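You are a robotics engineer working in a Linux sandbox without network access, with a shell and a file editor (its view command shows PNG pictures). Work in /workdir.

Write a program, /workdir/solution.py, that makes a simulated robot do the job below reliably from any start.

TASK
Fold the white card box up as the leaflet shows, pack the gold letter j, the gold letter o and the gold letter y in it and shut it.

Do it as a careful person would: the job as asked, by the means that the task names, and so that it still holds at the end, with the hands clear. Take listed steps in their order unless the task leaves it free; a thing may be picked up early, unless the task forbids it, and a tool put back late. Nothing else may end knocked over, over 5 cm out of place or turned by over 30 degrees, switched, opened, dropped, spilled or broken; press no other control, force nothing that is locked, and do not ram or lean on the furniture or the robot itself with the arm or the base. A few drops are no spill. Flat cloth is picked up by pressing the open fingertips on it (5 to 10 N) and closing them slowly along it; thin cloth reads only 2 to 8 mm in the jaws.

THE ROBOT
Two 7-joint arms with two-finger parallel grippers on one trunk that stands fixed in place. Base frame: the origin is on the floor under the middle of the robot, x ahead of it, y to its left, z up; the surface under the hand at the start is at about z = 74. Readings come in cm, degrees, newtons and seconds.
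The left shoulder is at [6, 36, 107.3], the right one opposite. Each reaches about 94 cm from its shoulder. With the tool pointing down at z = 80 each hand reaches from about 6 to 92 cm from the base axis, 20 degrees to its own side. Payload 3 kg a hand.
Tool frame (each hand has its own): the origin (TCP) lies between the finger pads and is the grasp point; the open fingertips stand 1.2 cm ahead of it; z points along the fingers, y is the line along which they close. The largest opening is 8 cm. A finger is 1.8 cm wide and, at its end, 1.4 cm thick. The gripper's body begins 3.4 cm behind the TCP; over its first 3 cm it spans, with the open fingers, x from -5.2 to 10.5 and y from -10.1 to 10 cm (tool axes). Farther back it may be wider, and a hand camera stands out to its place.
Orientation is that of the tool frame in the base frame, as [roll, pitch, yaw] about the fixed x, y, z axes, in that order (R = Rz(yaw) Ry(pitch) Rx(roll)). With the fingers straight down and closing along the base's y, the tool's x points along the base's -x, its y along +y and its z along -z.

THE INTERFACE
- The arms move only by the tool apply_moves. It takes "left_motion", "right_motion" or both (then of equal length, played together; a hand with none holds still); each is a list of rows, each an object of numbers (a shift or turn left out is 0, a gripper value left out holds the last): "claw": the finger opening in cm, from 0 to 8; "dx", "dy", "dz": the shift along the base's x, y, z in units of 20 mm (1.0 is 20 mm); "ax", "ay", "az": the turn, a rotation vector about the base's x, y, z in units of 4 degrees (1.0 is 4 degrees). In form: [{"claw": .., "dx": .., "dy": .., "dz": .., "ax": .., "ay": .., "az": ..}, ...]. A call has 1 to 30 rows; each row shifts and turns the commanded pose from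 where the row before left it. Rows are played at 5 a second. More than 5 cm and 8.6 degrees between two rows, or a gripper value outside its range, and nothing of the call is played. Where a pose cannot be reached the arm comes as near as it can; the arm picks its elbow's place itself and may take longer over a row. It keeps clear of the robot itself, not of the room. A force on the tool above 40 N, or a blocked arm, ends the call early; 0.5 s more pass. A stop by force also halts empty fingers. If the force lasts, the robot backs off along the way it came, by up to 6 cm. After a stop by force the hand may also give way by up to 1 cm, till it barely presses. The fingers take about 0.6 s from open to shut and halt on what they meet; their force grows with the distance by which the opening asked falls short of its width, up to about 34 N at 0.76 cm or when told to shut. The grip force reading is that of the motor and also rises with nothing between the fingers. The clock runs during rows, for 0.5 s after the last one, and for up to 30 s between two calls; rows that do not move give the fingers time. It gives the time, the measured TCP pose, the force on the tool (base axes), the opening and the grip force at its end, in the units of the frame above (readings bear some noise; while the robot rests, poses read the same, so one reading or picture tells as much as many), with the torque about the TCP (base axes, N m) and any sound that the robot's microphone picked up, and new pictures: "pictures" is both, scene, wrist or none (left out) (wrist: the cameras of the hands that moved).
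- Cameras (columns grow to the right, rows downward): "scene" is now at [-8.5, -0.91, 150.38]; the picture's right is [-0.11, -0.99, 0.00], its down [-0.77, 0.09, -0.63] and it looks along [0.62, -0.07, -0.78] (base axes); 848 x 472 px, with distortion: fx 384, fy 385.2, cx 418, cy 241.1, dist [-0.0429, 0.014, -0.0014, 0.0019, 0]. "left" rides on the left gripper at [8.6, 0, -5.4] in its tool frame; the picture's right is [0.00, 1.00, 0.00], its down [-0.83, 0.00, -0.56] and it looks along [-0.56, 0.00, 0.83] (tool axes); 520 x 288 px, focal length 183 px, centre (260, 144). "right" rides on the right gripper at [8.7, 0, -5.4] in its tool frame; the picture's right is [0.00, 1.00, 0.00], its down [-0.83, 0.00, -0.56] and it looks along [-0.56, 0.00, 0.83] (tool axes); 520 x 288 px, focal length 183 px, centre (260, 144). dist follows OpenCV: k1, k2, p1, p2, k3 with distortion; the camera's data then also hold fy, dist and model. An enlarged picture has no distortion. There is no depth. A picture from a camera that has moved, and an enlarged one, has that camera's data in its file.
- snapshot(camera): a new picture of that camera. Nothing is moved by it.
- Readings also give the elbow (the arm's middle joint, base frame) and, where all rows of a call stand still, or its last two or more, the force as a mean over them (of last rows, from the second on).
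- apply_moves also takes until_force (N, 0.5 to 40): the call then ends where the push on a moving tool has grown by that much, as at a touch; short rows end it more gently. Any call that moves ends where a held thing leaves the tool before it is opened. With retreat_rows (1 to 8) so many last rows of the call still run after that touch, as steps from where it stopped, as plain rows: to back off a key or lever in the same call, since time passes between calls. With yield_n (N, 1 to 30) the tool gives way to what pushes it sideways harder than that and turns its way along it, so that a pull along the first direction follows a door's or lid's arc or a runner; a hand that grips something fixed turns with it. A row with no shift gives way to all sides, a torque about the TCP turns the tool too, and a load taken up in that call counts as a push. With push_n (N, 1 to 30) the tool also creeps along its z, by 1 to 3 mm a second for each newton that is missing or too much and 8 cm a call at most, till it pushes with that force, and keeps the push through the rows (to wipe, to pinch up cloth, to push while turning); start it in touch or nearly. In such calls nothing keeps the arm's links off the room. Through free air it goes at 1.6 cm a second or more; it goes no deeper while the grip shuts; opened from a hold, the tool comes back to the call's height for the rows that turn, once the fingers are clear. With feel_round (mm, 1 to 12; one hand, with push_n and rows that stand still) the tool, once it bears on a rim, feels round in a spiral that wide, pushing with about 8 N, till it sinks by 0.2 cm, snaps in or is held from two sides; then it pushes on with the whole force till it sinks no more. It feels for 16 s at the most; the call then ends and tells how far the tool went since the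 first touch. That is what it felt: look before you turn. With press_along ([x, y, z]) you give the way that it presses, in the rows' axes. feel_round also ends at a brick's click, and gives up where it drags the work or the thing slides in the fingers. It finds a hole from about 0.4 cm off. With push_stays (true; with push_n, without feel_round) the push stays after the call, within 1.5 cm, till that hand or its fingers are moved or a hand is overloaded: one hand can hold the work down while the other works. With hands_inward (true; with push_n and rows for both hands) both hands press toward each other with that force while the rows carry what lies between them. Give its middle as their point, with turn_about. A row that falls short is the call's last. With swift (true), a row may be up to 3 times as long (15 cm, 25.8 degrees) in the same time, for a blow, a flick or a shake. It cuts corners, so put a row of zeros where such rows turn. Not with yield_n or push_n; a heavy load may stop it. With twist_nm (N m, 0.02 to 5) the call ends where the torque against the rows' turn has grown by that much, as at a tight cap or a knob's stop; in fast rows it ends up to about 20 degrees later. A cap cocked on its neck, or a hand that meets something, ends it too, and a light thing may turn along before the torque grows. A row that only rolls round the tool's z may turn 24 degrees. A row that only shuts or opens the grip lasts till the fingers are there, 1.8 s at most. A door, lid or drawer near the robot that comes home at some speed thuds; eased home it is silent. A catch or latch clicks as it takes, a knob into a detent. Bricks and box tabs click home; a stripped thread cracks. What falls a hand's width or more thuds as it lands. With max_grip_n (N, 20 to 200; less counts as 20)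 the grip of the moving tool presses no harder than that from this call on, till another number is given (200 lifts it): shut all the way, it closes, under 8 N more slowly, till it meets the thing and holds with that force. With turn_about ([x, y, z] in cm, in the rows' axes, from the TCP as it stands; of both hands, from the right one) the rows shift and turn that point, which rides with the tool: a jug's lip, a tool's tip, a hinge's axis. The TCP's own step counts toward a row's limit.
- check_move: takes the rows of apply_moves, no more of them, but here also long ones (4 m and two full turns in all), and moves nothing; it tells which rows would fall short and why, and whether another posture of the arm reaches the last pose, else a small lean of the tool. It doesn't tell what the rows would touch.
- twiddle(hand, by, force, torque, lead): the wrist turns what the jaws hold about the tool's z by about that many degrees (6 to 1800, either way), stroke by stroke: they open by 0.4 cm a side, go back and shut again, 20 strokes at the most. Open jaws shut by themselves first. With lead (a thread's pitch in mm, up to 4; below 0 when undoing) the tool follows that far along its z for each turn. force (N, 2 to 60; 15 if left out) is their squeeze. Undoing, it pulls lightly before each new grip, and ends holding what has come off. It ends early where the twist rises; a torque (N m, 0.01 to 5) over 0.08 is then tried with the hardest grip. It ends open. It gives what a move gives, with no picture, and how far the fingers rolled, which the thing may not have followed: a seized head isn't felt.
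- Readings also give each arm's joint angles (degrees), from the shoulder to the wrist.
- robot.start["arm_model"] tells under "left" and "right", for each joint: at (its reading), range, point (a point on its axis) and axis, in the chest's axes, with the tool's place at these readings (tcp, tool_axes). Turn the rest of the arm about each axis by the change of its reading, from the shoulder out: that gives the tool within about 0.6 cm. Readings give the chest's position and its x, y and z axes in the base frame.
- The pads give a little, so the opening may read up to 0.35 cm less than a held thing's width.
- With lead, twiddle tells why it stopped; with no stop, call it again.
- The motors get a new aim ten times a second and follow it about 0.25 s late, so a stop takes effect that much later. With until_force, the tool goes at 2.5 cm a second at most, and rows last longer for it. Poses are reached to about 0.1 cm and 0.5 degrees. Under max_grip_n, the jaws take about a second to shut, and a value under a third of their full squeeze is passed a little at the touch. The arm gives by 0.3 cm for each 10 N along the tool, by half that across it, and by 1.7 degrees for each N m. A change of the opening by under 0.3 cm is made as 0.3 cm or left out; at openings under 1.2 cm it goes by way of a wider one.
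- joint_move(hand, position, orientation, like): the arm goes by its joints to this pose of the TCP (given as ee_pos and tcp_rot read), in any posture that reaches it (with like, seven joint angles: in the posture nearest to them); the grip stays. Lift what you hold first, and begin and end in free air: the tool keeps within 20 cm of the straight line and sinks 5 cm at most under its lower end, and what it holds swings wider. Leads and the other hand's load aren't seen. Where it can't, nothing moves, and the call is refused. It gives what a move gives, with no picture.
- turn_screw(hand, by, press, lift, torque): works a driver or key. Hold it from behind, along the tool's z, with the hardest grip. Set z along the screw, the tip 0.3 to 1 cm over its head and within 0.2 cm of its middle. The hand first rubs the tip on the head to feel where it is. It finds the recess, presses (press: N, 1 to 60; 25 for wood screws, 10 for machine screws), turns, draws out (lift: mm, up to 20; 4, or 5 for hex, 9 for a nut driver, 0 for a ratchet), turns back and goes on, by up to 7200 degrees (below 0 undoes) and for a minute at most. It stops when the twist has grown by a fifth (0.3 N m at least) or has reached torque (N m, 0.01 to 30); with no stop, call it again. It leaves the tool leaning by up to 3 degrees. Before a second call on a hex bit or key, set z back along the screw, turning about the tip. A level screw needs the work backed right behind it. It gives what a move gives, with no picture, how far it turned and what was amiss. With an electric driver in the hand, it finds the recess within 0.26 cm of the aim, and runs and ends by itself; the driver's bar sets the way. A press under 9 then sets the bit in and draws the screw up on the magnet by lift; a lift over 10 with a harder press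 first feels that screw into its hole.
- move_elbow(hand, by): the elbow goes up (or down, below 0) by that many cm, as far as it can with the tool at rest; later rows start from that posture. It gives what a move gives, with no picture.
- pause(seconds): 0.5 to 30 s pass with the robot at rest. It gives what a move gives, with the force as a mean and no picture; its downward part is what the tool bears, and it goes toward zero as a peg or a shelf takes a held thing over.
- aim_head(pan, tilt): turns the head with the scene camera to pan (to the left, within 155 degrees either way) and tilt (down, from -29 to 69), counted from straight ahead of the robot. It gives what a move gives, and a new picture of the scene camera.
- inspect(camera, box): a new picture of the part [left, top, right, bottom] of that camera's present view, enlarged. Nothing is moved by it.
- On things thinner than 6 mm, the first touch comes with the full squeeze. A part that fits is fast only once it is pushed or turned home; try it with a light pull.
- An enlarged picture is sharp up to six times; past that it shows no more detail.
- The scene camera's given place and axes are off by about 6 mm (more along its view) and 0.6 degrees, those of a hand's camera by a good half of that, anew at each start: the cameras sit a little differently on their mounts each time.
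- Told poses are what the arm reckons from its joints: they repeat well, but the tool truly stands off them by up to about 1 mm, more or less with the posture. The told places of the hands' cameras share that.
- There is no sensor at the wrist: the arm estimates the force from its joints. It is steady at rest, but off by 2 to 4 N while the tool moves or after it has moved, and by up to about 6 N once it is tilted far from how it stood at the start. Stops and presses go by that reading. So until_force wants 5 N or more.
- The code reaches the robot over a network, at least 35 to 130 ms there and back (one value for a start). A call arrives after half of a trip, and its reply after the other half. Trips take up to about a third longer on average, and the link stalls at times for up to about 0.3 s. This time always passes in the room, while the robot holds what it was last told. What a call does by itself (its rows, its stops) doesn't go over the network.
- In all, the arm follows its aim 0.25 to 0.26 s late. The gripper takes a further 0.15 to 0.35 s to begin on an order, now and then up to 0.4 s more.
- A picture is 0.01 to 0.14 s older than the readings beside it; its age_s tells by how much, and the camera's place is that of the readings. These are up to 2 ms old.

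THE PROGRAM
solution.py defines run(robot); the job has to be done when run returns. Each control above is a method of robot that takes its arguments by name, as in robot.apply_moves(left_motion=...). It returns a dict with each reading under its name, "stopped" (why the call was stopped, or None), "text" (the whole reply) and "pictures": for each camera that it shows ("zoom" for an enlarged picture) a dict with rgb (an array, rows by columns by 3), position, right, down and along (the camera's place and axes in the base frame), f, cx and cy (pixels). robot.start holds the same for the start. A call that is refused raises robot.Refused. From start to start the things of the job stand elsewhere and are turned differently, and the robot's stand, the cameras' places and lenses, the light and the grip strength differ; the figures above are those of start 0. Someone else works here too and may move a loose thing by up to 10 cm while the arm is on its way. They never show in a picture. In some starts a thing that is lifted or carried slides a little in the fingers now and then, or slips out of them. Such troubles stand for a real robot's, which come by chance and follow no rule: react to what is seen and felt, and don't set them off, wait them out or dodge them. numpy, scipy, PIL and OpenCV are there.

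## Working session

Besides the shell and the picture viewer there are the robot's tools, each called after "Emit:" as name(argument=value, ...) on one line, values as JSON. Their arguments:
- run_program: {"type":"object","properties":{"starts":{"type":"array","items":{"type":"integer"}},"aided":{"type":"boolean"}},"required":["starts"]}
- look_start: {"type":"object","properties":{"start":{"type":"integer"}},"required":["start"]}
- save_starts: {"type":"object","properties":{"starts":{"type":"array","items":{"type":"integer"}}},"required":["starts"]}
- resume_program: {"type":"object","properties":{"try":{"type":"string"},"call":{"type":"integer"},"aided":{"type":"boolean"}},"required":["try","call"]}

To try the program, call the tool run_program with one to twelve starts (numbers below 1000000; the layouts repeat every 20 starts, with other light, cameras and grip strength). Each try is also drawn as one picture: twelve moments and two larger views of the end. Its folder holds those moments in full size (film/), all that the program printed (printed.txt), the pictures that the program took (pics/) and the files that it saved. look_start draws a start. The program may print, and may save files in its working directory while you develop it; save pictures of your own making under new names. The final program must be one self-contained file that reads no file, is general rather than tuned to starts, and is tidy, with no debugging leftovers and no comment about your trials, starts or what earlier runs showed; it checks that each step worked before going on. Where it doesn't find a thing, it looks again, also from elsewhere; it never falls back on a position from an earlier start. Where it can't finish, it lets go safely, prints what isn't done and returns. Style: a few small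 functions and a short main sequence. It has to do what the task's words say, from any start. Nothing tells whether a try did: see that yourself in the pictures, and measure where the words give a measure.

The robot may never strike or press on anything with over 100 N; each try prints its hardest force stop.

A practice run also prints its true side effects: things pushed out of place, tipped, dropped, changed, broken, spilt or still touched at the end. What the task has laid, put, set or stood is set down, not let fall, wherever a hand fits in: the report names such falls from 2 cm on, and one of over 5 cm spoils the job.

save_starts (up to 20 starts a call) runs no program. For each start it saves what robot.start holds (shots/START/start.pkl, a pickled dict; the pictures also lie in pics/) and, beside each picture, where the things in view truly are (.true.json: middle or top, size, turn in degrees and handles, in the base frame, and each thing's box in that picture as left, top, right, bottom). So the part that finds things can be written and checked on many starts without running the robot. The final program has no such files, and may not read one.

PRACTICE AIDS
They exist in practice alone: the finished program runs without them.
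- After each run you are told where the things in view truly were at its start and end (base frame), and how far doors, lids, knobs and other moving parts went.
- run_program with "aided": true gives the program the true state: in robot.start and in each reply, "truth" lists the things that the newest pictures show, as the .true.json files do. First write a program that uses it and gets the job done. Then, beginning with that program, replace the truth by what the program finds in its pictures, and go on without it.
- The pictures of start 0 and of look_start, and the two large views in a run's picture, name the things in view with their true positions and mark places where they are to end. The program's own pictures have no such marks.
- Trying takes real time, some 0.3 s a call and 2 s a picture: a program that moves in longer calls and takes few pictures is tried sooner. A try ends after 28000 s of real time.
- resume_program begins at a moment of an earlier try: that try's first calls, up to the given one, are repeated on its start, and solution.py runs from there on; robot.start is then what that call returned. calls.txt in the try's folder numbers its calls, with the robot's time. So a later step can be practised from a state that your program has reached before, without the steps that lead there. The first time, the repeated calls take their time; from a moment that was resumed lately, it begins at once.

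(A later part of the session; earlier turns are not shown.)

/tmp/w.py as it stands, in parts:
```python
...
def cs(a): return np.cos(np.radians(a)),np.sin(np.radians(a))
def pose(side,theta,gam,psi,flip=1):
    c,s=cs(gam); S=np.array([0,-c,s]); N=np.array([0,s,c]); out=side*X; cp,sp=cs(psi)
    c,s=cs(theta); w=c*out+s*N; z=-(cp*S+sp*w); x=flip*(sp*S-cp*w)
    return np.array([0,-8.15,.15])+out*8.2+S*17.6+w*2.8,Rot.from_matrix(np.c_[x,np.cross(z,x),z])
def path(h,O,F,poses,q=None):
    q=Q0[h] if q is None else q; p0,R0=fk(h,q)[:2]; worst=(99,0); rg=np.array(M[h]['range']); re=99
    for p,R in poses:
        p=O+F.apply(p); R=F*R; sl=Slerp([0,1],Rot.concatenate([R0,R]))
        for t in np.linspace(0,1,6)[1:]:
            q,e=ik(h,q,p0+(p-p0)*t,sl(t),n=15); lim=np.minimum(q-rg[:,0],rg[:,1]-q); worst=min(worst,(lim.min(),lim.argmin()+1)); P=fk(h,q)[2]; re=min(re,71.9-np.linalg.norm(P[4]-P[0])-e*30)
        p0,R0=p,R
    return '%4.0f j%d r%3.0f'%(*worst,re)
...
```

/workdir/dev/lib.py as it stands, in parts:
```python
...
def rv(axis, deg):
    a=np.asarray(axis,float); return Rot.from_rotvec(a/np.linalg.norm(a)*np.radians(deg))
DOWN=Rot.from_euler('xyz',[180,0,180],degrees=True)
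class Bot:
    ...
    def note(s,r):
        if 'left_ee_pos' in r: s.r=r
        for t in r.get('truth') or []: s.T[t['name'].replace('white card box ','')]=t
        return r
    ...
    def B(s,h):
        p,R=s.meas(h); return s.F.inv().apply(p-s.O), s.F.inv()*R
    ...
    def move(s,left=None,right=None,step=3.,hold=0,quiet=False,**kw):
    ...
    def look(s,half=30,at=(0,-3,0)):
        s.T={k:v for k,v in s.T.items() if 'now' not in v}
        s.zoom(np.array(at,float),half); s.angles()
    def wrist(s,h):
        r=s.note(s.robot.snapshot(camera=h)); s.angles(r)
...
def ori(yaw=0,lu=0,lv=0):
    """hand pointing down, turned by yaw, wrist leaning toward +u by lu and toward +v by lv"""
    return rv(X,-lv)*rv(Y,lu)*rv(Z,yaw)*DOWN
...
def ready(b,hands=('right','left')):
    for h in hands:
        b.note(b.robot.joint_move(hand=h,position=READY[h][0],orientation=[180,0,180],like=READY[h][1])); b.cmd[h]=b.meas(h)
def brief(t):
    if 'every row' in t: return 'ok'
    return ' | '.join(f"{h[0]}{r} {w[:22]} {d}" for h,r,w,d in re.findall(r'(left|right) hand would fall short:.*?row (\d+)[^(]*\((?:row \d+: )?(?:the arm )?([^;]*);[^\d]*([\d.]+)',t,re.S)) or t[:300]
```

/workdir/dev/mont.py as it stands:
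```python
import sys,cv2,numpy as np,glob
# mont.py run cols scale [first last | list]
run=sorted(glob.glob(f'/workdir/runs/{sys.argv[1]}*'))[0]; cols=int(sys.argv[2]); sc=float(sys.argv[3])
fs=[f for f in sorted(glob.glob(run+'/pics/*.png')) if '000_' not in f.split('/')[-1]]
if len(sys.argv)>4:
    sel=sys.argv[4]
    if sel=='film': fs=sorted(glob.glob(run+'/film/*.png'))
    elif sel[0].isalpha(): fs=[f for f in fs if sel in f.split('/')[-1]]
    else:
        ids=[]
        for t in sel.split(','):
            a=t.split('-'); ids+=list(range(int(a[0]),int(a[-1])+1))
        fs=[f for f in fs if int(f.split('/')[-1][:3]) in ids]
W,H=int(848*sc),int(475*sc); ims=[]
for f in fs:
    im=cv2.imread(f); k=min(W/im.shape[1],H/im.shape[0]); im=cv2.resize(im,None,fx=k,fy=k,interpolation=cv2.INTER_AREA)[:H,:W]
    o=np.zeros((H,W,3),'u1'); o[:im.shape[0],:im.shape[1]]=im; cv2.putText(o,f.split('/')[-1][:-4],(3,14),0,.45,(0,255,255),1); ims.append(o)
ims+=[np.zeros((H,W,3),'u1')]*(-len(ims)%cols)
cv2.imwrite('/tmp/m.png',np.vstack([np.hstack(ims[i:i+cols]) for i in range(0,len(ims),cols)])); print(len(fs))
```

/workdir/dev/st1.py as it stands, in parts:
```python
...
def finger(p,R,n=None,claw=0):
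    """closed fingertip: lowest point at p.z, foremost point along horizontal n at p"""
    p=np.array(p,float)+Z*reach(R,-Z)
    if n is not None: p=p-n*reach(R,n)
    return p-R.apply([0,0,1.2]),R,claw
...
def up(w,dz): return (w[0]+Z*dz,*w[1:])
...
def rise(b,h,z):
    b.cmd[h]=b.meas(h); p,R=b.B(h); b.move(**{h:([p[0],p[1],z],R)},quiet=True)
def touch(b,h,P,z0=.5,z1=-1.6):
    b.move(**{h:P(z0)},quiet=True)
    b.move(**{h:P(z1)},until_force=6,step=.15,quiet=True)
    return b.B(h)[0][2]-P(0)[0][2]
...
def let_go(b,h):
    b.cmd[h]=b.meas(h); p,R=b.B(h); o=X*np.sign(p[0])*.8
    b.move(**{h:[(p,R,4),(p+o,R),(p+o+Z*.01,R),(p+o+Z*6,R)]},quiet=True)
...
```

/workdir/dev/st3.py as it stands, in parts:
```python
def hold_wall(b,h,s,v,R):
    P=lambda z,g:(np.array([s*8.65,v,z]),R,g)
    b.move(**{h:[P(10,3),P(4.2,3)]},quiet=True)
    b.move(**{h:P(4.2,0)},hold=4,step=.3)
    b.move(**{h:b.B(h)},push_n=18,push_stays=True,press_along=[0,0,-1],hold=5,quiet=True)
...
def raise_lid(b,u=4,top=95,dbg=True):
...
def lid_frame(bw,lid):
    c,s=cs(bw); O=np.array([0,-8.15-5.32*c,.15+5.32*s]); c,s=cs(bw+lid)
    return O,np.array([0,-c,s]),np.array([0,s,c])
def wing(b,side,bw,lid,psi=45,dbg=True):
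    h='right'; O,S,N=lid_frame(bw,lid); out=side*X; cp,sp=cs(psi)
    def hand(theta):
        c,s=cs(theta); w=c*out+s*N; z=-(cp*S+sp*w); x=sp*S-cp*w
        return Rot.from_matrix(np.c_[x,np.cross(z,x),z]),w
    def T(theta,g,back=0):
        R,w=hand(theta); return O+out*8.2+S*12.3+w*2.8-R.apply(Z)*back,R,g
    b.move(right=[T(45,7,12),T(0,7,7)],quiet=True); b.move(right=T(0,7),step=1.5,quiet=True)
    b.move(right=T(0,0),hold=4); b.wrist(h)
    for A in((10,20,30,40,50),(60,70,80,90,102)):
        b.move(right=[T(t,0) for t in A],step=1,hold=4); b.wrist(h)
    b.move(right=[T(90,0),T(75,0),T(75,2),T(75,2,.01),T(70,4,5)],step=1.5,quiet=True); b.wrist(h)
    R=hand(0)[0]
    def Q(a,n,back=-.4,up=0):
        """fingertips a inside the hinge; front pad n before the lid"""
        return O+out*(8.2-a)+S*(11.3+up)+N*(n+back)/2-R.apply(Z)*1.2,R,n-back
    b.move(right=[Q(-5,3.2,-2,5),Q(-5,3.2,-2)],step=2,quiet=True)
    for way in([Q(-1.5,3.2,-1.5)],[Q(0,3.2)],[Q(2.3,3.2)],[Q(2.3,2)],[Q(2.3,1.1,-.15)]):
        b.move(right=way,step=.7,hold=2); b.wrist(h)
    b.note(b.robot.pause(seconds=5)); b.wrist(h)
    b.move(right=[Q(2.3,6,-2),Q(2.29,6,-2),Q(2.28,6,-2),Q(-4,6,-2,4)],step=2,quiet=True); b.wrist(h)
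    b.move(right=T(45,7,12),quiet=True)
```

```bash
cd /workdir; cat > /tmp/w2.py <<'E'
from w import *
def pose2(side,gam,psi,a,flip):
    c,s=cs(gam); S=np.array([0,-c,s]); N=np.array([0,s,c]); p,R=pose(side,0,gam,psi,flip)
    return np.array([0,-8.15,.15])+side*X*(8.2-a)+S*16.6+N*1.4-R.apply(Z)*1.2,R
for psi,gam in((42,57),(42,75)):
  for side,xs,ys in((1,(40,46,52,56),(-24,-14,-4,4)),(-1,(46,50,55,60),(-14,-6,0,6))):
    print('psi',psi,'gam',gam,'side',side)
    for y in ys:
        print('  y',y,' | '.join('%d:'%x+path('right',np.array([x,y,75.2]),Rot.identity(),[([0,-15,25],ori(90)),*[pose(side,t,gam,psi) for t in(100,50,0)],pose2(side,gam,psi,-5,1),pose2(side,gam,psi,2.3,1)]) for x in xs))
E
cd /tmp && time python3 w2.py
```

```text
[[-164.0, 164.0], [-99.0, 99.0], [-164.0, 164.0], [6.0, 174.0], [-164.0, 164.0], [-33.0, 179.0], [-209.0, 119.0]]
[[-164.0, 164.0], [-99.0, 99.0], [-164.0, 164.0], [6.0, 174.0], [-164.0, 164.0], [-33.0, 179.0], [-209.0, 119.0]]
psi 42 gam 57 side 1
  y -24 40:  18 j2 r 14 | 46:  24 j2 r  8 | 52:  22 j2 r  3 | 56: -27 j4 r -1
  y -14 40:  20 j4 r 16 | 46:  27 j2 r 10 | 52:  23 j2 r  4 | 56:  17 j2 r  0
  y -4 40:  25 j4 r 16 | 46:  26 j2 r 10 | 52:  22 j2 r  4 | 56:  17 j2 r  0
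  y 4 40:  29 j2 r 15 | 46:  25 j2 r  9 | 52:  20 j2 r  3 | 56: -30 j4 r -0
psi 42 gam 57 side -1
  y -14 46:  -9 j4 r 32 | 50:  -2 j4 r 31 | 55:   7 j4 r 26 | 60:  15 j4 r 22
  y -6 46:  -8 j4 r 32 | 50:  -2 j4 r 29 | 55:   7 j4 r 25 | 60:  15 j4 r 20
  y 0 46:  -6 j4 r 30 | 50:   0 j4 r 27 | 55:   9 j4 r 23 | 60:  16 j5 r 19
  y 6 46:  -0 j4 r 28 | 50:   5 j4 r 25 | 55:  13 j4 r 21 | 60:  17 j5 r 17
psi 42 gam 75 side 1
  y -24 40:  18 j2 r 15 | 46:  24 j2 r  9 | 52:  28 j2 r  4 | 56:  21 j2 r  0
  y -14 40:  20 j4 r 16 | 46:  28 j2 r 10 | 52:  29 j2 r  4 | 56:  21 j2 r  0
  y -4 40:  25 j4 r 14 | 46:  33 j4 r  8 | 52:  27 j2 r  3 | 56: -27 j4 r -2
  y 4 40:  30 j4 r 12 | 46:  32 j2 r  7 | 52:  23 j2 r  1 | 56: -40 j4 r -3
psi 42 gam 75 side -1
  y -14 46: -16 j4 r 32 | 50:  -8 j4 r 31 | 55:   2 j4 r 26 | 60:  11 j4 r 22
  y -6 46:  -8 j4 r 31 | 50:  -2 j4 r 28 | 55:   6 j4 r 25 | 60:  14 j4 r 20
  y 0 46:  -0 j4 r 28 | 50:   5 j4 r 25 | 55:  12 j4 r 21 | 60:  19 j4 r 17
  y 6 46:   9 j4 r 23 | 50:  13 j4 r 21 | 55:  19 j4 r 17 | 60:  25 j4 r 14
real	0m3.960s
user	0m3.863s
sys	0m0.117s
```

```bash
cd /workdir; cat > /tmp/w3.py <<'E'
from w import *
def pose2(side,gam,psi,a,flip):
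    c,s=cs(gam); S=np.array([0,-c,s]); N=np.array([0,s,c]); p,R=pose(side,0,gam,psi,flip)
    return np.array([0,-8.15,.15])+side*X*(8.2-a)+S*16.6+N*1.4-R.apply(Z)*1.2,R
psi,gam=42,57
for side,turns in((1,(-15,-25,-35,-45)),(-1,(25,35,45,60))):
    print('side',side,turns)
    for x,y,a in((43,-17.3,0),(45,-10.7,-4),(47,-5.7,-6),(52,-12,-3),(52.3,-2,-1),(57.8,-24.6,4),(63,-20.3,6),(62.6,-10,0)):
        print('  ',x,y,' | '.join(path('right',np.array([x,y,75.2]),rv(Z,a+t),[([0,-15,25],ori(90)),*[pose(side,t,gam,psi) for t in(100,50,0)],pose2(side,gam,psi,-5,1),pose2(side,gam,psi,2.3,1)]) for t in turns))
E
cd /tmp && time python3 w3.py | tail -18
```

```text
side 1 (-15, -25, -35, -45)
   43 -17.3   18 j4 r 19 |   14 j4 r 24 |   11 j4 r 29 |    8 j4 r 35
   45 -10.7   22 j4 r 21 |   18 j4 r 26 |   16 j4 r 32 |   11 j4 r 35
   47 -5.7   27 j4 r 21 |   24 j4 r 27 |   21 j4 r 33 |   11 j4 r 34
   52 -12   26 j2 r 13 |   26 j2 r 19 |   25 j2 r 25 |   24 j4 r 31
   52.3 -2   25 j2 r 13 |   26 j2 r 19 |   26 j2 r 25 |   25 j4 r 29
   57.8 -24.6   19 j2 r  1 |   22 j2 r  6 |   23 j2 r 11 |   23 j2 r 17
   63 -20.3  -85 j4 r -3 |   18 j2 r  1 |   21 j2 r  7 |   22 j2 r 13
   62.6 -10   18 j2 r  2 |   21 j2 r  7 |   23 j2 r 13 |   23 j2 r 20
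side -1 (25, 35, 45, 60)
   43 -17.3    2 j4 r 31 |   -3 j2 r 29 |   -7 j2 r 27 |  -10 j2 r 24
   45 -10.7    0 j4 r 29 |    7 j2 r 27 |   -1 j2 r 25 |   -7 j2 r 22
   47 -5.7    7 j4 r 27 |   10 j4 r 25 |    4 j2 r 22 |   -5 j2 r 19
   52 -12   12 j2 r 23 |    2 j2 r 21 |   -4 j2 r 19 |   -9 j2 r 16
   52.3 -2   19 j4 r 20 |   10 j2 r 18 |    0 j2 r 16 |   -7 j2 r 12
   57.8 -24.6   -6 j2 r 17 |   -9 j2 r 16 |   -9 j2 r 14 |   -7 j2 r 11
   63 -20.3   -5 j2 r 12 |   -8 j2 r 10 |   -8 j2 r  9 |   -8 j7 r  6
   62.6 -10    6 j2 r 13 |   -2 j2 r 11 |   -7 j2 r  9 |   -8 j2 r  6
real	0m4.233s
user	0m4.390s
sys	0m0.044s
```

```bash
cd /workdir; cat > /tmp/w4.py <<'E'
from w import *
gam=57
P=((43,-17.3,0),(47,-17.3,0),(47,-5,0),(50,-5,0),(50,3,0),(57.8,-24.6,4),(63,-20.3,6),(62.6,-10,0))
print(P)
for psi,t0 in((35,30),(45,30),(35,50),(50,50)):
  for side in(1,-1):
    print(psi,t0,side,'|'.join(path('right',np.array([x,y,75.2]),rv(Z,a),[([0,-15,25],ori(90)),*[pose(side,t,gam,psi) for t in(100,70,t0)]]) for x,y,a in P))
for side in(1,-1):
    print('sweep',side,'|'.join(path('right',np.array([x,y,75.2]),rv(Z,a),[([0,-15,25],ori(90)),([side*7.7,-18,14],ori(90,0,20)),([side*7.7,-22,2],ori(90)),([side*4,-22,2.5],ori(90,-20*side))]) for x,y,a in P))
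print('flap','|'.join(path('right',np.array([x,y,75.2]),rv(Z,a),[([0,-15,25],ori(30)),([-4,-34,1.3],ori(15)),([4,-29,3],ori(0,0,-15)),([4,-27,3],ori(0,0,25)),([4,-22,18],ori(0,0,20)),([4,-6,24],ori(0,0,15))]) for x,y,a in P))
print('close','|'.join(path('right',np.array([x,y,75.2]),rv(Z,a),[([0,-15,25],ori(90)),([0,-16,8],ori(90,0,-55)),([0,-7,9],ori(90,0,-45)),([0,-4,7],ori(90,0,-20))]) for x,y,a in P))
E
cd /tmp && time python3 w4.py | tail -13
```

```text
((43, -17.3, 0), (47, -17.3, 0), (47, -5, 0), (50, -5, 0), (50, 3, 0), (57.8, -24.6, 4), (63, -20.3, 6), (62.6, -10, 0))
35 30 1   24 j4 r 20|  27 j2 r 16|  30 j2 r 16|  28 j2 r 13|  28 j2 r 11|  24 j2 r  4| -15 j4 r  0|  21 j2 r  1
35 30 -1  -16 j4 r 33|  -7 j4 r 32|  -2 j4 r 31|   4 j4 r 29|  11 j4 r 26|  13 j2 r 23|  16 j2 r 18|  23 j4 r 19
45 30 1   24 j4 r 17|  27 j2 r 13|  32 j2 r 12|  30 j2 r 10|  29 j2 r  8|  24 j2 r  2| -22 j4 r -2|  21 j4 r -0
45 30 -1  -17 j4 r 33|  -9 j4 r 32|  -3 j4 r 31|   2 j4 r 29|  10 j4 r 26|  15 j4 r 23|  23 j2 r 18|  21 j4 r 19
35 50 1   24 j4 r 23|  27 j2 r 19|  31 j2 r 18|  31 j2 r 15|  31 j2 r 13|  26 j2 r  8|  24 j2 r  3|  25 j2 r  4
35 50 -1  -11 j4 r 33|  -3 j4 r 32|   4 j4 r 31|   9 j4 r 29|  16 j4 r 26|  18 j2 r 23|  21 j2 r 18|  27 j4 r 19
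50 50 1   24 j4 r 20|  27 j2 r 16|  33 j2 r 14|  34 j2 r 11|  33 j2 r  9|  29 j2 r  5|  23 j2 r  0|  24 j2 r  1
50 50 -1  -15 j4 r 33|  -6 j4 r 32|   4 j4 r 31|   8 j4 r 29|  18 j4 r 26|  16 j4 r 23|  26 j4 r 18|  25 j4 r 19
sweep 1   22 j4 r 31|  23 j2 r 27|  28 j2 r 25|  26 j2 r 22|  28 j2 r 19|  18 j2 r 16|  17 j2 r 11|  20 j2 r 13
sweep -1    7 j4 r 33|  14 j4 r 32|  19 j4 r 31|  23 j4 r 29|  28 j2 r 26|  22 j2 r 20|  22 j2 r 15|  23 j2 r 18
flap   17 j4 r 31|  22 j2 r 28|  22 j4 r 22|  27 j4 r 20|  29 j4 r 16|  19 j2 r 16|  19 j2 r 11|  23 j2 r 12
close   -5 j2 r 33|  -6 j2 r 32|  -3 j2 r 30|  -4 j2 r 28|  -2 j2 r 24|  -6 j2 r 19|  -6 j2 r 15|  -7 j2 r 19
real	0m5.572s
user	0m5.459s
sys	0m0.151s
```

```bash
cd /workdir
cat dev/st1.py dev/st2.py dev/st3.py - <<'E' | dev/mk.sh
def pose(side,theta,gam,psi,flip=1):
    c,s=cs(gam); S=np.array([0,-c,s]); N=np.array([0,s,c]); out=side*X; cp,sp=cs(psi)
    c,s=cs(theta); w=c*out+s*N; z=-(cp*S+sp*w); x=flip*(sp*S-cp*w)
    return np.array([0,-8.15,.15])+out*8.2+S*17.6+w*2.8,Rot.from_matrix(np.c_[x,np.cross(z,x),z])
def chk(b,way):
    rows=[dict(zip(('dx','dy','dz','ax','ay','az'),map(float,[*(d/2),*(a/4)]))) for d,a,c,_ in b.rows('right',way,99)]
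    return brief(b.robot.check_move(right_motion=rows)['text'])
def run(robot):
    b=Bot(robot); ready(b); b.move(left=([50,35,105],DOWN))
    for x,y in((43,-17),(47,-17),(43,-5),(47,-5),(47,3),(52,-12),(63,-20)):
        b.O=np.array([x,y,75.2])
        for side in((-1,) if x<60 else (1,)):
          for t0 in(0,30,50): print(x,y,side,t0,chk(b,[([0,-15,25],ori(90)),*[pose(side,t,57,40) for t in(100,70,t0)]]))
        print('close',chk(b,[([0,-15,25],ori(90)),([0,-16,8],ori(90,0,-55)),([0,-7,9],ori(90,0,-45)),([0,-4,7],ori(90,0,-20))]))
E
```

```text
(no output)
```

Emit:
run_program(starts=[12], aided=true)

```text
start 12: the program ran to its end; ended at 11 s after 31 calls; force stops 0; side effects: none; picture: runs/047_start12/film.png
truly, at the start (base frame, cm): white card box middle [43.1, -17.3, 75.3], turned -180.0 degrees; gold letter j middle [62.0, 9.6, 76.0], turned -70.0 degrees; white card box inside top [43.1, -17.5, 75.5], turned -180.0 degrees; gold letter o middle [52.8, 8.9, 76.0], turned -25.0 degrees; gold letter y middle [32.3, 12.4, 76.0], turned 42.0 degrees; red t-shirt middle [66.0, 32.5, 77.6], its own corners (two of the hem, then the upper outer ends) [[65.6, 40.4, 74.5], [66.4, 33.2, 74.5], [56.2, 27.6, 74.5], [73.7, 38.0, 74.5]], the middle of its top edge [63.7, 24.1, 74.9], 20% lying open; shirt basket middle [65.1, 32.8, 78.0], turned -180.0 degrees; white card box back wall middle [43.1, -28.1, 75.3], turned to -0.0 degrees (shut 90.0, open 0.0); white card box left back ear middle [54.4, -28.1, 75.3], turned to 0.0 degrees (shut 90.0, open 0.0); white card box lid middle [43.1, -38.4, 75.3], turned to 0.0 degrees (shut 90.0, open 0.0); white card box left lid wing middle [53.4, -38.8, 75.3], turned to 0.0 degrees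 (shut 90.0, open 0.0); box leaflet middle [69.6, -20.0, 88.5], turned -90.0 degrees; packing board middle [53.9, -20.0, 74.6], turned -90.0 degrees; white card box left side middle [54.4, -17.3, 75.3], turned to -0.0 degrees (shut 90.0, open 0.0); white card box right back ear middle [31.8, -28.1, 75.3], turned to 0.0 degrees (shut 90.0, open 0.0); white card box right lid wing middle [32.9, -38.8, 75.3], turned to 0.0 degrees (shut 90.0, open 0.0)
truly, at the end (base frame, cm): white card box middle [43.1, -17.3, 75.3], turned -180.0 degrees; gold letter j middle [62.0, 9.6, 76.0], turned -70.0 degrees; white card box inside top [43.1, -17.5, 75.5], turned -180.0 degrees; gold letter o middle [52.8, 8.9, 76.0], turned -25.0 degrees; gold letter y middle [32.3, 12.4, 76.0], turned 42.0 degrees; white card box left back ear middle [54.4, -28.1, 75.3], turned to 0.0 degrees (shut 90.0, open 0.0); white card box back wall middle [43.1, -28.1, 75.3], turned to -0.0 degrees (shut 90.0, open 0.0); white card box left lid wing middle [53.4, -38.8, 75.3], turned to 0.0 degrees (shut 90.0, open 0.0); white card box lid middle [43.1, -38.4, 75.3], turned to 0.0 degrees (shut 90.0, open 0.0); packing board middle [53.9, -20.0, 74.6], turned -90.0 degrees; box leaflet middle [69.6, -20.0, 88.5], turned -90.0 degrees; white card box left side middle [54.4, -17.3, 75.3], turned to -0.0 degrees (shut 90.0, open 0.0); white card box right back ear middle [31.8, -28.1, 75.3], turned to 0.0 degrees (shut 90.0, open 0.0); white card box right lid wing middle [32.9, -38.8, 75.3], turned to 0.0 degrees (shut 90.0, open 0.0); white card box lid flap middle [43.1, -48.3, 75.3], turned to 0.0 degrees (shut 90.0, open 0.0); white card box right side middle [31.8, -17.3, 75.3], turned to -0.0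 degrees (shut 90.0, open 0.0)
truly, parts that move: white card box back wall turns from 90 (shut) to 0 (open) degrees: -0 at the start, -0 to -0 on the way, -0 at the end; white card box left back ear turns from 90 (shut) to 0 (open) degrees: 0 at the start, 0 to 0 on the way, 0 at the end; white card box lid turns from 90 (shut) to 0 (open) degrees: 0 at the start, 0 to 0 on the way, 0 at the end; white card box left lid wing turns from 90 (shut) to 0 (open) degrees: 0 at the start, 0 to 0 on the way, 0 at the end; white card box left side turns from 90 (shut) to 0 (open) degrees: -0 at the start, -0 to -0 on the way, -0 at the end; white card box right back ear turns from 90 (shut) to 0 (open) degrees: 0 at the start, 0 to 0 on the way, 0 at the end; white card box right lid wing turns from 90 (shut) to 0 (open) degrees: 0 at the start, 0 to 0 on the way, 0 at the end; white card box lid flap turns from 90 (shut) to 0 (open) degrees: 0 at the start, 0 to 0 on the way, 0 at the end
l 50.0 35.0 105.0 e 0.0 0.0 -0.0 F -1 1 0 g8.00 
43 -17 -1 0 r3 would meet the robot's 0.5
43 -17 -1 30 r3 would meet the robot's 0.5
43 -17 -1 50 r3 would meet the robot's 0.5
close ok
47 -17 -1 0 r4 would meet the robot's 3.0
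47 -17 -1 30 r4 would meet the robot's 1.9
47 -17 -1 50 r4 would meet the robot's 0.8
close ok
43 -5 -1 0 r4 would meet the robot's 2.9
43 -5 -1 30 r4 would meet the robot's 1.5
43 -5 -1 50 r4 would meet the robot's 0.6
close ok
47 -5 -1 0 r4 would meet the robot's 0.4
47 -5 -1 30 ok
47 -5 -1 50 ok
close ok
47 3 -1 0 ok
47 3 -1 30 ok
47 3 -1 50 ok
close ok
52 -12 -1 0 ok
52 -12 -1 30 ok
52 -12 -1 50 ok
close ok
63 -20 1 0 r4 is stretched 1.4
63 -20 1 30 ok
63 -20 1 50 ok
close ok
```

```bash
cd /workdir; python3 - <<'E'
s=open('dev/st3.py').read()
i=s.index('def wing(')
s=s[:i]+'''def wing(b,side,bw,lid,psi=45,t0=35):
    h='right'; O,S,N=lid_frame(bw,lid); out=side*X; cp,sp=cs(psi)
    def T(theta,g,back=0):
        c,s=cs(theta); w=c*out+s*N; z=-(cp*S+sp*w); x=sp*S-cp*w
        return O+out*8.2+S*11.5+w*2.8-z*back,Rot.from_matrix(np.c_[x,np.cross(z,x),z]),g
    b.move(right=[T(70,8,12),T(t0,8,7)],quiet=True); b.move(right=T(t0,8),step=1.5,quiet=True); b.wrist(h)
    for g in(4,2,0): b.move(right=T(t0,g),hold=2); b.wrist(h)
    for A in((45,55,65),(75,85,95,102)):
        b.move(right=[T(t,0) for t in A],step=1,hold=6); b.wrist(h)
    b.move(right=[T(90,0),T(75,0),T(75,3),T(75,3,.01),T(70,4,8)],step=1.5,quiet=True); b.wrist(h)
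def crease_wing(b,side):
    h='right'
    def P(a,gam,g,lean=15,dz=0):
        """inner finger on the lid, its pad a inside the hinge"""
        c,s=cs(gam); R=ori(90,-side*lean,gam/4); y=R.apply(Y); y=y*np.sign(y[0])*side
        p=np.array([side*(8.2-a),-8.15-14.5*c,.3+14.5*s+1.35*cs(lean)[1]+dz])
        return p+y*g/2-R.apply(Z)*1.2,R,g
    b.move(right=[up(P(3.8,72,8,0),8),P(3.8,72,8,0)],quiet=True)
    b.move(right=[P(3.8,a,8,15*(1-a/72),.4) for a in np.linspace(64,0,9)],step=1.5); b.wrist(h)
    b.move(right=[P(6.1,0,8,dz=.3),P(6.1,0,8,dz=-.2)],step=.5,hold=1); b.wrist(h)
    for G in((7.5,7,6.5),(6,5.5,5),(4.5,4,3.6)):
        b.move(right=[P(6.1,0,g,dz=-.2) for g in G],step=.13,hold=2); b.wrist(h)
    b.note(b.robot.pause(seconds=5)); b.wrist(h)
    b.move(right=[P(6.1,0,5,dz=.3),P(6.1,0,8,dz=.3),P(4.5,0,8,dz=.3)],step=.5,quiet=True); b.wrist(h)
    b.move(right=[P(4.5,a,8,15*(1-a/72),.4) for a in np.linspace(8,72,9)]+[up(P(4.5,72,8,0),8)],step=2,quiet=True); b.wrist(h)
'''
open('dev/st3.py','w').write(s)
E
cat dev/st1.py dev/st2.py dev/st3.py - <<'E' | dev/mk.sh
def run(robot):
    b=Bot(robot); b.O=np.array([51.9,-11.7,75.2]); b.F=rv(Z,-3)
    rise(b,'left',10); let_go(b,'right')
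    b.move(right=([0,-25,15],ori(15)),left=([-8.65,3,11],ori(-90,0,25)))
    hold_wall(b,'left',-1,-3,ori(-90,0,25)); b.look()
    raise_lid(b); b.look()
    bw,lid=b.T['back wall']['now'],b.T['lid']['now']
    for s in(1,-1): wing(b,s,bw,lid)
    for s in(1,-1): crease_wing(b,s)
    b.look()
E
```

```text
(no output)
```

Emit:
resume_program(try="046_start0", call=133, aided=true)

```text
start 0: the program ran to its end; ended at 375 s after 92 calls; force stops 11, the hardest at 48 N; side effects: letter box right side is still touched; picture: runs/048_start0/film.png
truly, at the start (base frame, cm): white card box middle [56.5, -11.9, 75.3], turned 177.0 degrees; gold letter j middle [72.7, 12.4, 76.0], turned -86.0 degrees; white card box inside top [56.5, -12.1, 75.5], turned 177.0 degrees; gold letter o middle [58.1, 14.6, 76.0], turned -97.0 degrees; gold letter y middle [49.2, 15.1, 76.0], turned -148.0 degrees; white card box right side middle [45.2, -11.4, 75.3], turned to -0.0 degrees (shut 90.0, open 0.0); white card box right back ear middle [44.7, -22.1, 75.3], turned to 0.0 degrees (shut 90.0, open 0.0); white card box back wall middle [56.0, -22.7, 75.3], turned to -0.0 degrees (shut 90.0, open 0.0); red t-shirt middle [76.0, 37.5, 77.6], its own corners (two of the hem, then the upper outer ends) [[75.6, 45.4, 74.5], [76.4, 38.2, 74.5], [66.2, 32.6, 74.5], [83.7, 43.0, 74.5]], the middle of its top edge [73.7, 29.1, 74.9], 20% lying open; shirt basket middle [75.1, 37.8, 78.0], turned -180.0 degrees; white card box right front ear middle [45.7, -0.6, 75.3], turned to -0.0 degrees (shut 90.0, open 0.0); white card box right lid wing middle [45.3, -32.9, 75.3], turned to 0.0 degrees (shut 90.0, open 0.0); white card box front wall middle [57.0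, -1.1, 75.3], turned to -0.0 degrees (shut 90.0, open 0.0); white card box lid middle [55.5, -33.0, 75.3], turned to 0.0 degrees (shut 90.0, open 0.0); white card box left side middle [67.8, -12.5, 75.3], turned to -0.0 degrees (shut 90.0, open 0.0); packing board middle [67.2, -15.1, 74.6], turned -93.0 degrees
truly, at the end (base frame, cm): white card box middle [52.4, -11.1, 75.4], turned 178.0 degrees; gold letter j middle [72.7, 12.4, 76.0], turned -86.0 degrees; white card box inside top [52.4, -11.3, 75.6], turned 178.0 degrees; gold letter o middle [58.1, 14.5, 76.0], turned -97.0 degrees; gold letter y middle [49.2, 15.1, 76.0], turned -148.0 degrees; white card box right side middle [43.7, -10.9, 78.1], turned to 88.9 degrees (shut 90.0, open 0.0); white card box right back ear middle [46.3, -19.6, 78.1], turned to 73.4 degrees (shut 90.0, open 0.0); white card box right front ear middle [46.9, -3.1, 78.2], turned to 89.6 degrees (shut 90.0, open 0.0); white card box back wall middle [52.1, -21.9, 75.3], turned to 0.4 degrees (shut 90.0, open 0.0); white card box inner wall middle [52.6, -3.7, 78.2], turned to 93.9 degrees (shut 90.0, open 0.0); white card box wall top middle [52.6, -3.3, 80.8], turned to 85.3 degrees (shut 90.0, open 0.0); white card box front wall middle [52.6, -3.0, 78.1], turned to 89.5 degrees (shut 90.0, open 0.0); white card box left back ear middle [58.0, -20.2, 78.0], turned to 69.7 degrees (shut 90.0, open 0.0); white card box left side middle [61.0, -11.4, 78.1], turned to 90.7 degrees (shut 90.0, open 0.0); white card box right lid wing middle [41.5, -32.3, 75.4], turned to 1.1 degrees (shut 90.0, open 0.0); white card box lid middle [51.8, -32.2, 75.3], turned to 0.0 degrees (shut 90.0, open 0.0)
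truly, parts that move: white card box right side turns from 90 (shut) to 0 (open) degrees: -0 at the start, -0 to 90 on the way, 88.9 at the end; white card box right back ear turns from 90 (shut) to 0 (open) degrees: 0 at the start, 0 to 73.7 on the way, 73.4 at the end; white card box back wall turns from 90 (shut) to 0 (open) degrees: -0 at the start, -0.6 to 0.6 on the way, 0.4 at the end; white card box right front ear turns from 90 (shut) to 0 (open) degrees: -0 at the start, -0 to 89.6 on the way, 89.6 at the end; white card box right lid wing turns from 90 (shut) to 0 (open) degrees: 0 at the start, 0 to 1.2 on the way, 1.1 at the end; white card box front wall turns from 90 (shut) to 0 (open) degrees: -0 at the start, -0 to 90.4 on the way, 89.5 at the end; white card box lid turns from 90 (shut) to 0 (open) degrees: 0 at the start, -0.2 to 0.1 on the way, 0 at the end; white card box left side turns from 90 (shut) to 0 (open) degrees: -0 at the start, -0 to 90.9 on the way, 90.7 at the end
sed its limit  []
    fw=90 iw=94 lbe=70 rbe=74 rfe=90 rs=89 wt=85 @0.1,-0.2,0
r -13.3 -28.4 3.8 e -2.8 -3.4 2.1 F -0 2 1 g3.80 3deg 
   STOP stopped in row 2 (right hand): the force on the tool passed its limit  []
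    fw=90 iw=94 lbe=70 rbe=74 rfe=90 rs=89 wt=85 @0.1,-0.2,0
r -13.1 -28.2 3.9 e -2.6 -3.3 2.1 F -4 2 2 g7.70 3deg 
   STOP stopped in row 2 (right hand): the force on the tool passed its limit  []
    fw=90 iw=94 lbe=70 rbe=74 rfe=90 rs=89 wt=85 @0.1,-0.2,0
r -10.6 -26.4 2.7 e -1.2 -1.5 0.0 F -1 2 1 g0.00 21deg 
   STOP stopped in row 7 (right hand): the force on the tool passed its limit  []
    fw=90 iw=94 lbe=70 rbe=74 rfe=90 rlw=1 rs=89 wt=85 @0.5,0.6,1 tilt1
r -7.6 -24.8 3.2 e 0.0 0.2 0.3 F -2 3 11 g0.00 2deg 
    fw=90 iw=94 lbe=70 rbe=74 rfe=90 rlw=1 rs=89 wt=85 @0.5,0.6,1 tilt1
    fw=90 iw=94 lbe=70 rbe=74 rfe=90 rlw=1 rs=89 wt=85 @0.5,0.6,1 tilt1
r 8.0 -22.4 3.1 e 0.1 0.3 -0.1 F -1 0 1 g8.00 
    fw=90 iw=94 lbe=70 rbe=74 rfe=90 rs=89 wt=85 @0.5,0.6,1 tilt1
r 5.6 -22.5 2.8 e -0.0 0.2 0.2 F -0 0 8 g7.96 
    fw=90 iw=94 lbe=70 rbe=74 rfe=90 rs=89 wt=85 @0.5,0.6,1 tilt1
r 5.0 -22.5 2.7 e 0.1 0.2 0.2 F 3 0 8 g6.39 
    fw=90 iw=94 lbe=70 rbe=74 rfe=90 rs=89 wt=85 @0.5,0.7,1 tilt1
r 4.4 -22.5 2.5 e 0.2 0.2 0.2 F 4 0 8 g4.92 
    fw=90 iw=94 rbe=74 rfe=90 rlw=1 rs=89 wt=85 @0.5,0.7,1 tilt1
r 3.7 -22.5 2.3 e 0.1 0.2 0.2 F 3 -0 8 g3.48 
    fw=90 iw=94 rbe=74 rfe=90 rlw=1 rs=89 wt=85 @0.5,0.6,1 tilt1
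    fw=90 iw=94 rbe=74 rfe=90 rlw=1 rs=89 wt=85 @0.5,0.6,1 tilt1
    fw=90 iw=94 lbe=70 rbe=74 rfe=90 rs=89 wt=85 @0.5,0.6,1 tilt1
    fw=90 iw=94 lbe=70 ls=91 rbe=74 rfe=90 rlw=1 rs=89 wt=85 @0.5,0.6,1 tilt1
r -7.9 -22.5 3.1 e 0.0 0.2 -0.1 F -1 1 1 g7.99 
    fw=90 iw=94 lbe=70 rbe=74 rfe=90 rlw=1 rs=89 wt=85 @0.5,0.6,1 tilt1
r -5.6 -22.4 2.8 e 0.0 0.2 0.1 F -5 -0 10 g7.91 
    fw=90 iw=94 lbe=70 rbe=74 rfe=90 rlw=1 rs=89 wt=85 @0.5,0.6,1 tilt1
r -5.0 -22.4 2.6 e -0.1 0.2 0.2 F -5 0 9 g6.41 
    fw=90 iw=94 lbe=70 rbe=74 rfe=90 rlw=1 rs=89 wt=85 @0.5,0.6,1 tilt1
r -4.2 -22.4 2.4 e -0.0 0.2 0.2 F -5 2 9 g4.93 
    fw=90 iw=94 lbe=70 rbe=74 rfe=90 rlw=1 rs=89 wt=85 @0.5,0.7,2
r -3.6 -22.4 2.3 e -0.1 0.2 0.2 F -6 1 8 g3.46 
    fw=90 iw=94 rbe=74 rfe=90 rlw=1 rs=89 wt=85 @0.5,0.6,2
    fw=90 iw=94 rbe=73 rfe=90 rlw=1 rs=89 wt=85 @0.5,0.7,2
    fw=90 iw=94 lbe=70 rbe=73 rfe=90 rlw=1 rs=89 wt=85 @0.5,0.6,1
    fw=90 iw=94 lbe=70 ls=91 rbe=73 rfe=90 rlw=1 rs=89 wt=85 @0.5,0.6,1
    fw=90 iw=94 lbe=70 ls=91 rbe=73 rfe=90 rlw=1 rs=89 wt=85 @0.5,0.6,1
```

```bash
cd /workdir; head -22 runs/048_start0/printed.txt | cut -c1-200; python3 dev/mont.py 048 3 0.5 150-185
```

```text
   SHORT right [-0.11 -0.12 -0.81]
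l -8.6 2.9 11.0 e 0.0 -0.1 0.0 F -1 1 1 g3.01 
r -0.1 -25.0 15.0 e -0.1 -0.0 0.0 F -2 1 -0 g3.97 
l -8.6 -3.2 4.6 e 0.0 -0.2 0.4 F -3 0 12 g0.28 2deg 
    fw=89 iw=94 lbe=70 ls=91 rbe=74 rfe=90 rs=89 wt=85 @0.1,0.0,0
board 0.15 edge 0.14
r -4.0 -30.7 5.6 e -0.0 0.1 -0.0 F -2 1 1 g0.00 
    fw=89 iw=94 lbe=70 lf=1 rbe=74 rfe=90 rs=89 wt=85 @0.1,0.0,1
r 4.1 -28.6 3.0 e 0.1 0.1 -0.1 F -1 2 1 g0.00 
r 4.0 -27.5 2.7 e 0.0 0.1 -0.0 F -1 1 1 g0.00 
    fw=89 iw=94 lf=1 rbe=74 rfe=90 rs=89 wt=85 @0.0,-0.1,0
r 4.0 -20.0 18.2 e 0.0 0.1 -0.1 F -3 -1 1 g0.00 
    fw=89 iw=94 lbe=70 ls=91 rbe=74 rfe=90 rs=89 wt=85 @0.0,-0.1,0
r 4.0 -5.6 22.9 e 0.0 0.1 -0.1 F -2 1 1 g0.00 
    fw=89 iw=94 lbe=70 ls=91 rbe=74 rfe=90 rs=89 wt=85 @0.0,-0.1,0
r 4.0 -16.8 20.7 e -0.0 0.1 -0.1 F -1 1 0 g0.00 
    fw=89 iw=94 lbe=70 ls=91 rbe=74 rfe=90 rs=89 wt=85 @0.0,-0.1,0
    fw=89 iw=94 lbe=70 ls=91 rbe=74 rfe=90 rs=89 wt=85 @0.0,-0.1,0
   STOP stopped in row 18 (right hand): the force on the tool passed its limit []
   STOP stopped in row 3 (right hand): the force on the tool passed its limit  []
    fw=90 iw=94 lbe=70 rbe=74 rfe=90 rs=89 wt=85 @0.1,-0.2,0
r 14.1 -29.5 5.6 e 3.6 -4.5 3.8 F -1 2 -2 g3.97 10deg 
4
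```

View /tmp/m.png

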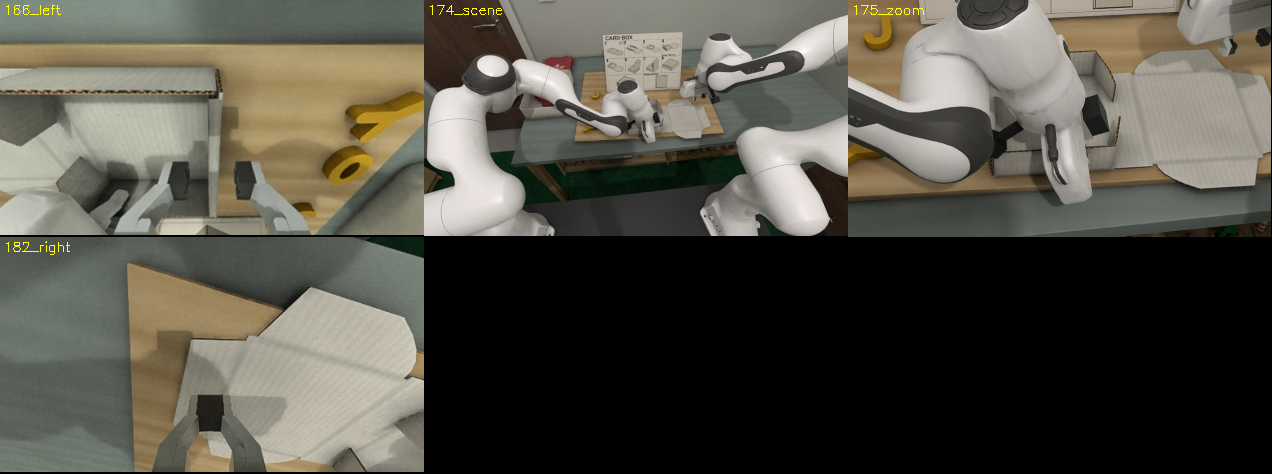

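```bash
cd /workdir; cat dev/st1.py dev/st2.py dev/st3.py - <<'E' | dev/mk.sh
def peel2(b,h,hinge,out,length,R,top,clear=.06,pre=.2):
    P=lambda d,z:finger(np.array(hinge)+out*d+Z*z,R,-out)
    b.move(**{h:[P(length+.7,7),P(length+.7,2)]},quiet=True)
    z=max(touch(b,h,lambda z:P(length+.7,z))+clear,-.6)
    b.move(**{h:P(length+.7,z)})
    b.move(**{h:P(length-.8,z)},until_force=7,step=.1)
    e=(b.B(h)[0]-P(length,0)[0])@out; print('board %.2f edge %.2f'%(z,e))
    r=length-pre; A=lambda t,r=r:P(e+r*np.cos(np.radians(t)),z+r*np.sin(np.radians(t)))
    for T in((0,),(3,),(6,),(12,),(18,24),(30,36,42)):
        b.move(**{h:[A(t) for t in T]},step=.6,hold=1); b.wrist(h)
    b.move(**{h:[A(42,length+1),P(length+1,length+1)]},step=2,quiet=True); b.wrist(h)
def run(robot):
    b=Bot(robot); b.O=np.array([51.9,-11.7,75.2]); b.F=rv(Z,-3)
    rise(b,'left',10); let_go(b,'right')
    b.move(right=([0,-25,15],ori(15)),left=([-8.65,3,11],ori(-90,0,12)),quiet=True)
    hold_wall(b,'left',-1,-3,ori(-90,0,12))
    peel2(b,'right',[-4,-28.74,0],-Y,4.41,ori(15,0,4),84)
E
```

```text
(no output)
```

Emit:
resume_program(try="046_start0", call=133, aided=true)

```text
start 0: the program ran to its end; ended at 265 s after 25 calls; force stops 0; side effects: letter box right side is still touched; picture: runs/049_start0/film.png
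truly, at the start (base frame, cm): white card box middle [56.5, -11.9, 75.3], turned 177.0 degrees; gold letter j middle [72.7, 12.4, 76.0], turned -86.0 degrees; white card box inside top [56.5, -12.1, 75.5], turned 177.0 degrees; gold letter o middle [58.1, 14.6, 76.0], turned -97.0 degrees; gold letter y middle [49.2, 15.1, 76.0], turned -148.0 degrees; white card box right side middle [45.2, -11.4, 75.3], turned to -0.0 degrees (shut 90.0, open 0.0); white card box right back ear middle [44.7, -22.1, 75.3], turned to 0.0 degrees (shut 90.0, open 0.0); white card box back wall middle [56.0, -22.7, 75.3], turned to -0.0 degrees (shut 90.0, open 0.0); red t-shirt middle [76.0, 37.5, 77.6], its own corners (two of the hem, then the upper outer ends) [[75.6, 45.4, 74.5], [76.4, 38.2, 74.5], [66.2, 32.6, 74.5], [83.7, 43.0, 74.5]], the middle of its top edge [73.7, 29.1, 74.9], 20% lying open; shirt basket middle [75.1, 37.8, 78.0], turned -180.0 degrees; white card box right front ear middle [45.7, -0.6, 75.3], turned to -0.0 degrees (shut 90.0, open 0.0); white card box right lid wing middle [45.3, -32.9, 75.3], turned to 0.0 degrees (shut 90.0, open 0.0); white card box front wall middle [57.0, -1.1, 75.3], turned to -0.0 degrees (shut 90.0, open 0.0); white card box lid middle [55.5, -33.0, 75.3], turned to 0.0 degrees (shut 90.0, open 0.0); white card box left side middle [67.8, -12.5, 75.3], turned to -0.0 degrees (shut 90.0, open 0.0); packing board middle [67.2, -15.1, 74.6], turned -93.0 degrees
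truly, at the end (base frame, cm): white card box middle [52.1, -11.8, 75.3], turned 177.0 degrees; gold letter j middle [72.7, 12.4, 76.0], turned -86.0 degrees; white card box inside top [52.1, -12.0, 75.5], turned 177.0 degrees; gold letter o middle [58.1, 14.5, 76.0], turned -97.0 degrees; gold letter y middle [49.2, 15.1, 76.0], turned -148.0 degrees; white card box right side middle [43.4, -11.3, 78.0], turned to 89.8 degrees (shut 90.0, open 0.0); white card box right back ear middle [45.8, -20.1, 78.0], turned to 73.6 degrees (shut 90.0, open 0.0); white card box lid flap middle [50.4, -42.7, 75.4], turned to 1.0 degrees (shut 90.0, open 0.0); white card box right front ear middle [46.8, -3.7, 78.0], turned to 89.6 degrees (shut 90.0, open 0.0); white card box back wall middle [51.5, -22.6, 75.4], turned to 0.2 degrees (shut 90.0, open 0.0); white card box inner wall middle [52.5, -4.3, 78.2], turned to 98.5 degrees (shut 90.0, open 0.0); white card box wall top middle [52.5, -4.0, 80.7], turned to 80.6 degrees (shut 90.0, open 0.0); white card box front wall middle [52.5, -3.6, 78.0], turned to 89.5 degrees (shut 90.0, open 0.0); white card box left back ear middle [57.4, -20.9, 78.0], turned to 69.8 degrees (shut 90.0, open 0.0); white card box lid middle [50.9, -32.9, 75.4], turned to -0.2 degrees (shut 90.0, open 0.0); white card box right lid wing middle [40.7, -32.7, 75.4], turned to 0.0 degrees (shut 90.0, open 0.0)
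truly, parts that move: white card box right side turns from 90 (shut) to 0 (open) degrees: -0 at the start, -0 to 89.8 on the way, 89.8 at the end; white card box right back ear turns from 90 (shut) to 0 (open) degrees: 0 at the start, 0 to 73.6 on the way, 73.6 at the end; white card box back wall turns from 90 (shut) to 0 (open) degrees: -0 at the start, -0 to 1.5 on the way, 0.2 at the end; white card box right front ear turns from 90 (shut) to 0 (open) degrees: -0 at the start, -0 to 89.6 on the way, 89.6 at the end; white card box right lid wing turns from 90 (shut) to 0 (open) degrees: 0 at the start, 0 to 0 on the way, 0 at the end; white card box front wall turns from 90 (shut) to 0 (open) degrees: -0 at the start, -0 to 89.5 on the way, 89.5 at the end; white card box lid turns from 90 (shut) to 0 (open) degrees: 0 at the start, -0.2 to 3.3 on the way, -0.2 at the end; white card box left side turns from 90 (shut) to 0 (open) degrees: -0 at the start, -0 to 90.9 on the way, 90.9 at the end
   SHORT right [-0.11 -0.17 -0.85]
l -8.6 -3.0 4.2 e 0.0 -0.0 -0.0 F -2 1 -0 g0.28 
r -4.0 -35.2 1.4 e 0.0 0.1 -0.0 F -1 2 1 g0.00 
r -4.0 -34.8 1.4 e 0.0 -1.0 -0.0 F -1 -1 2 g0.00 
board 0.15 edge 0.22
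r -4.0 -34.8 1.5 e 0.0 -0.2 0.0 F -0 -4 1 g0.00 
    fw=90 iw=98 lbe=70 rbe=74 rfe=90 rs=90 wt=81 @0.1,-0.2,0
r -4.0 -34.8 1.6 e 0.0 -0.2 -0.0 F -1 -5 1 g0.00 
    fw=90 iw=98 lbe=70 rbe=74 rfe=90 rs=90 wt=81 @0.1,-0.1,0
r -4.0 -34.8 1.8 e 0.0 -0.2 -0.0 F -1 -3 0 g0.00 
    fw=90 iw=98 lbe=70 rbe=74 rfe=90 rs=90 wt=81 @0.1,-0.1,0
r -4.0 -34.7 2.2 e 0.0 -0.2 -0.1 F -0 -6 1 g0.00 
    bw=1 fw=90 iw=98 lbe=70 lid=1 rbe=74 rfe=90 rs=90 wt=81 @0.1,-0.1,0
r -4.0 -34.6 3.1 e 0.0 -0.4 -0.1 F -1 -10 1 g0.00 
    bw=2 fw=90 iw=98 lbe=70 lid=3 rbe=74 rfe=90 rs=90 wt=81 @0.1,-0.1,0
r -4.1 -33.5 4.2 e -0.1 0.0 -0.0 F -1 1 1 g0.00 
    fw=90 iw=98 lbe=70 lf=1 rbe=74 rfe=90 rs=90 wt=81 @0.2,-0.1,0
    fw=90 iw=98 lbe=70 lf=1 rbe=74 rfe=90 rs=90 wt=81 @0.2,-0.1,0
```

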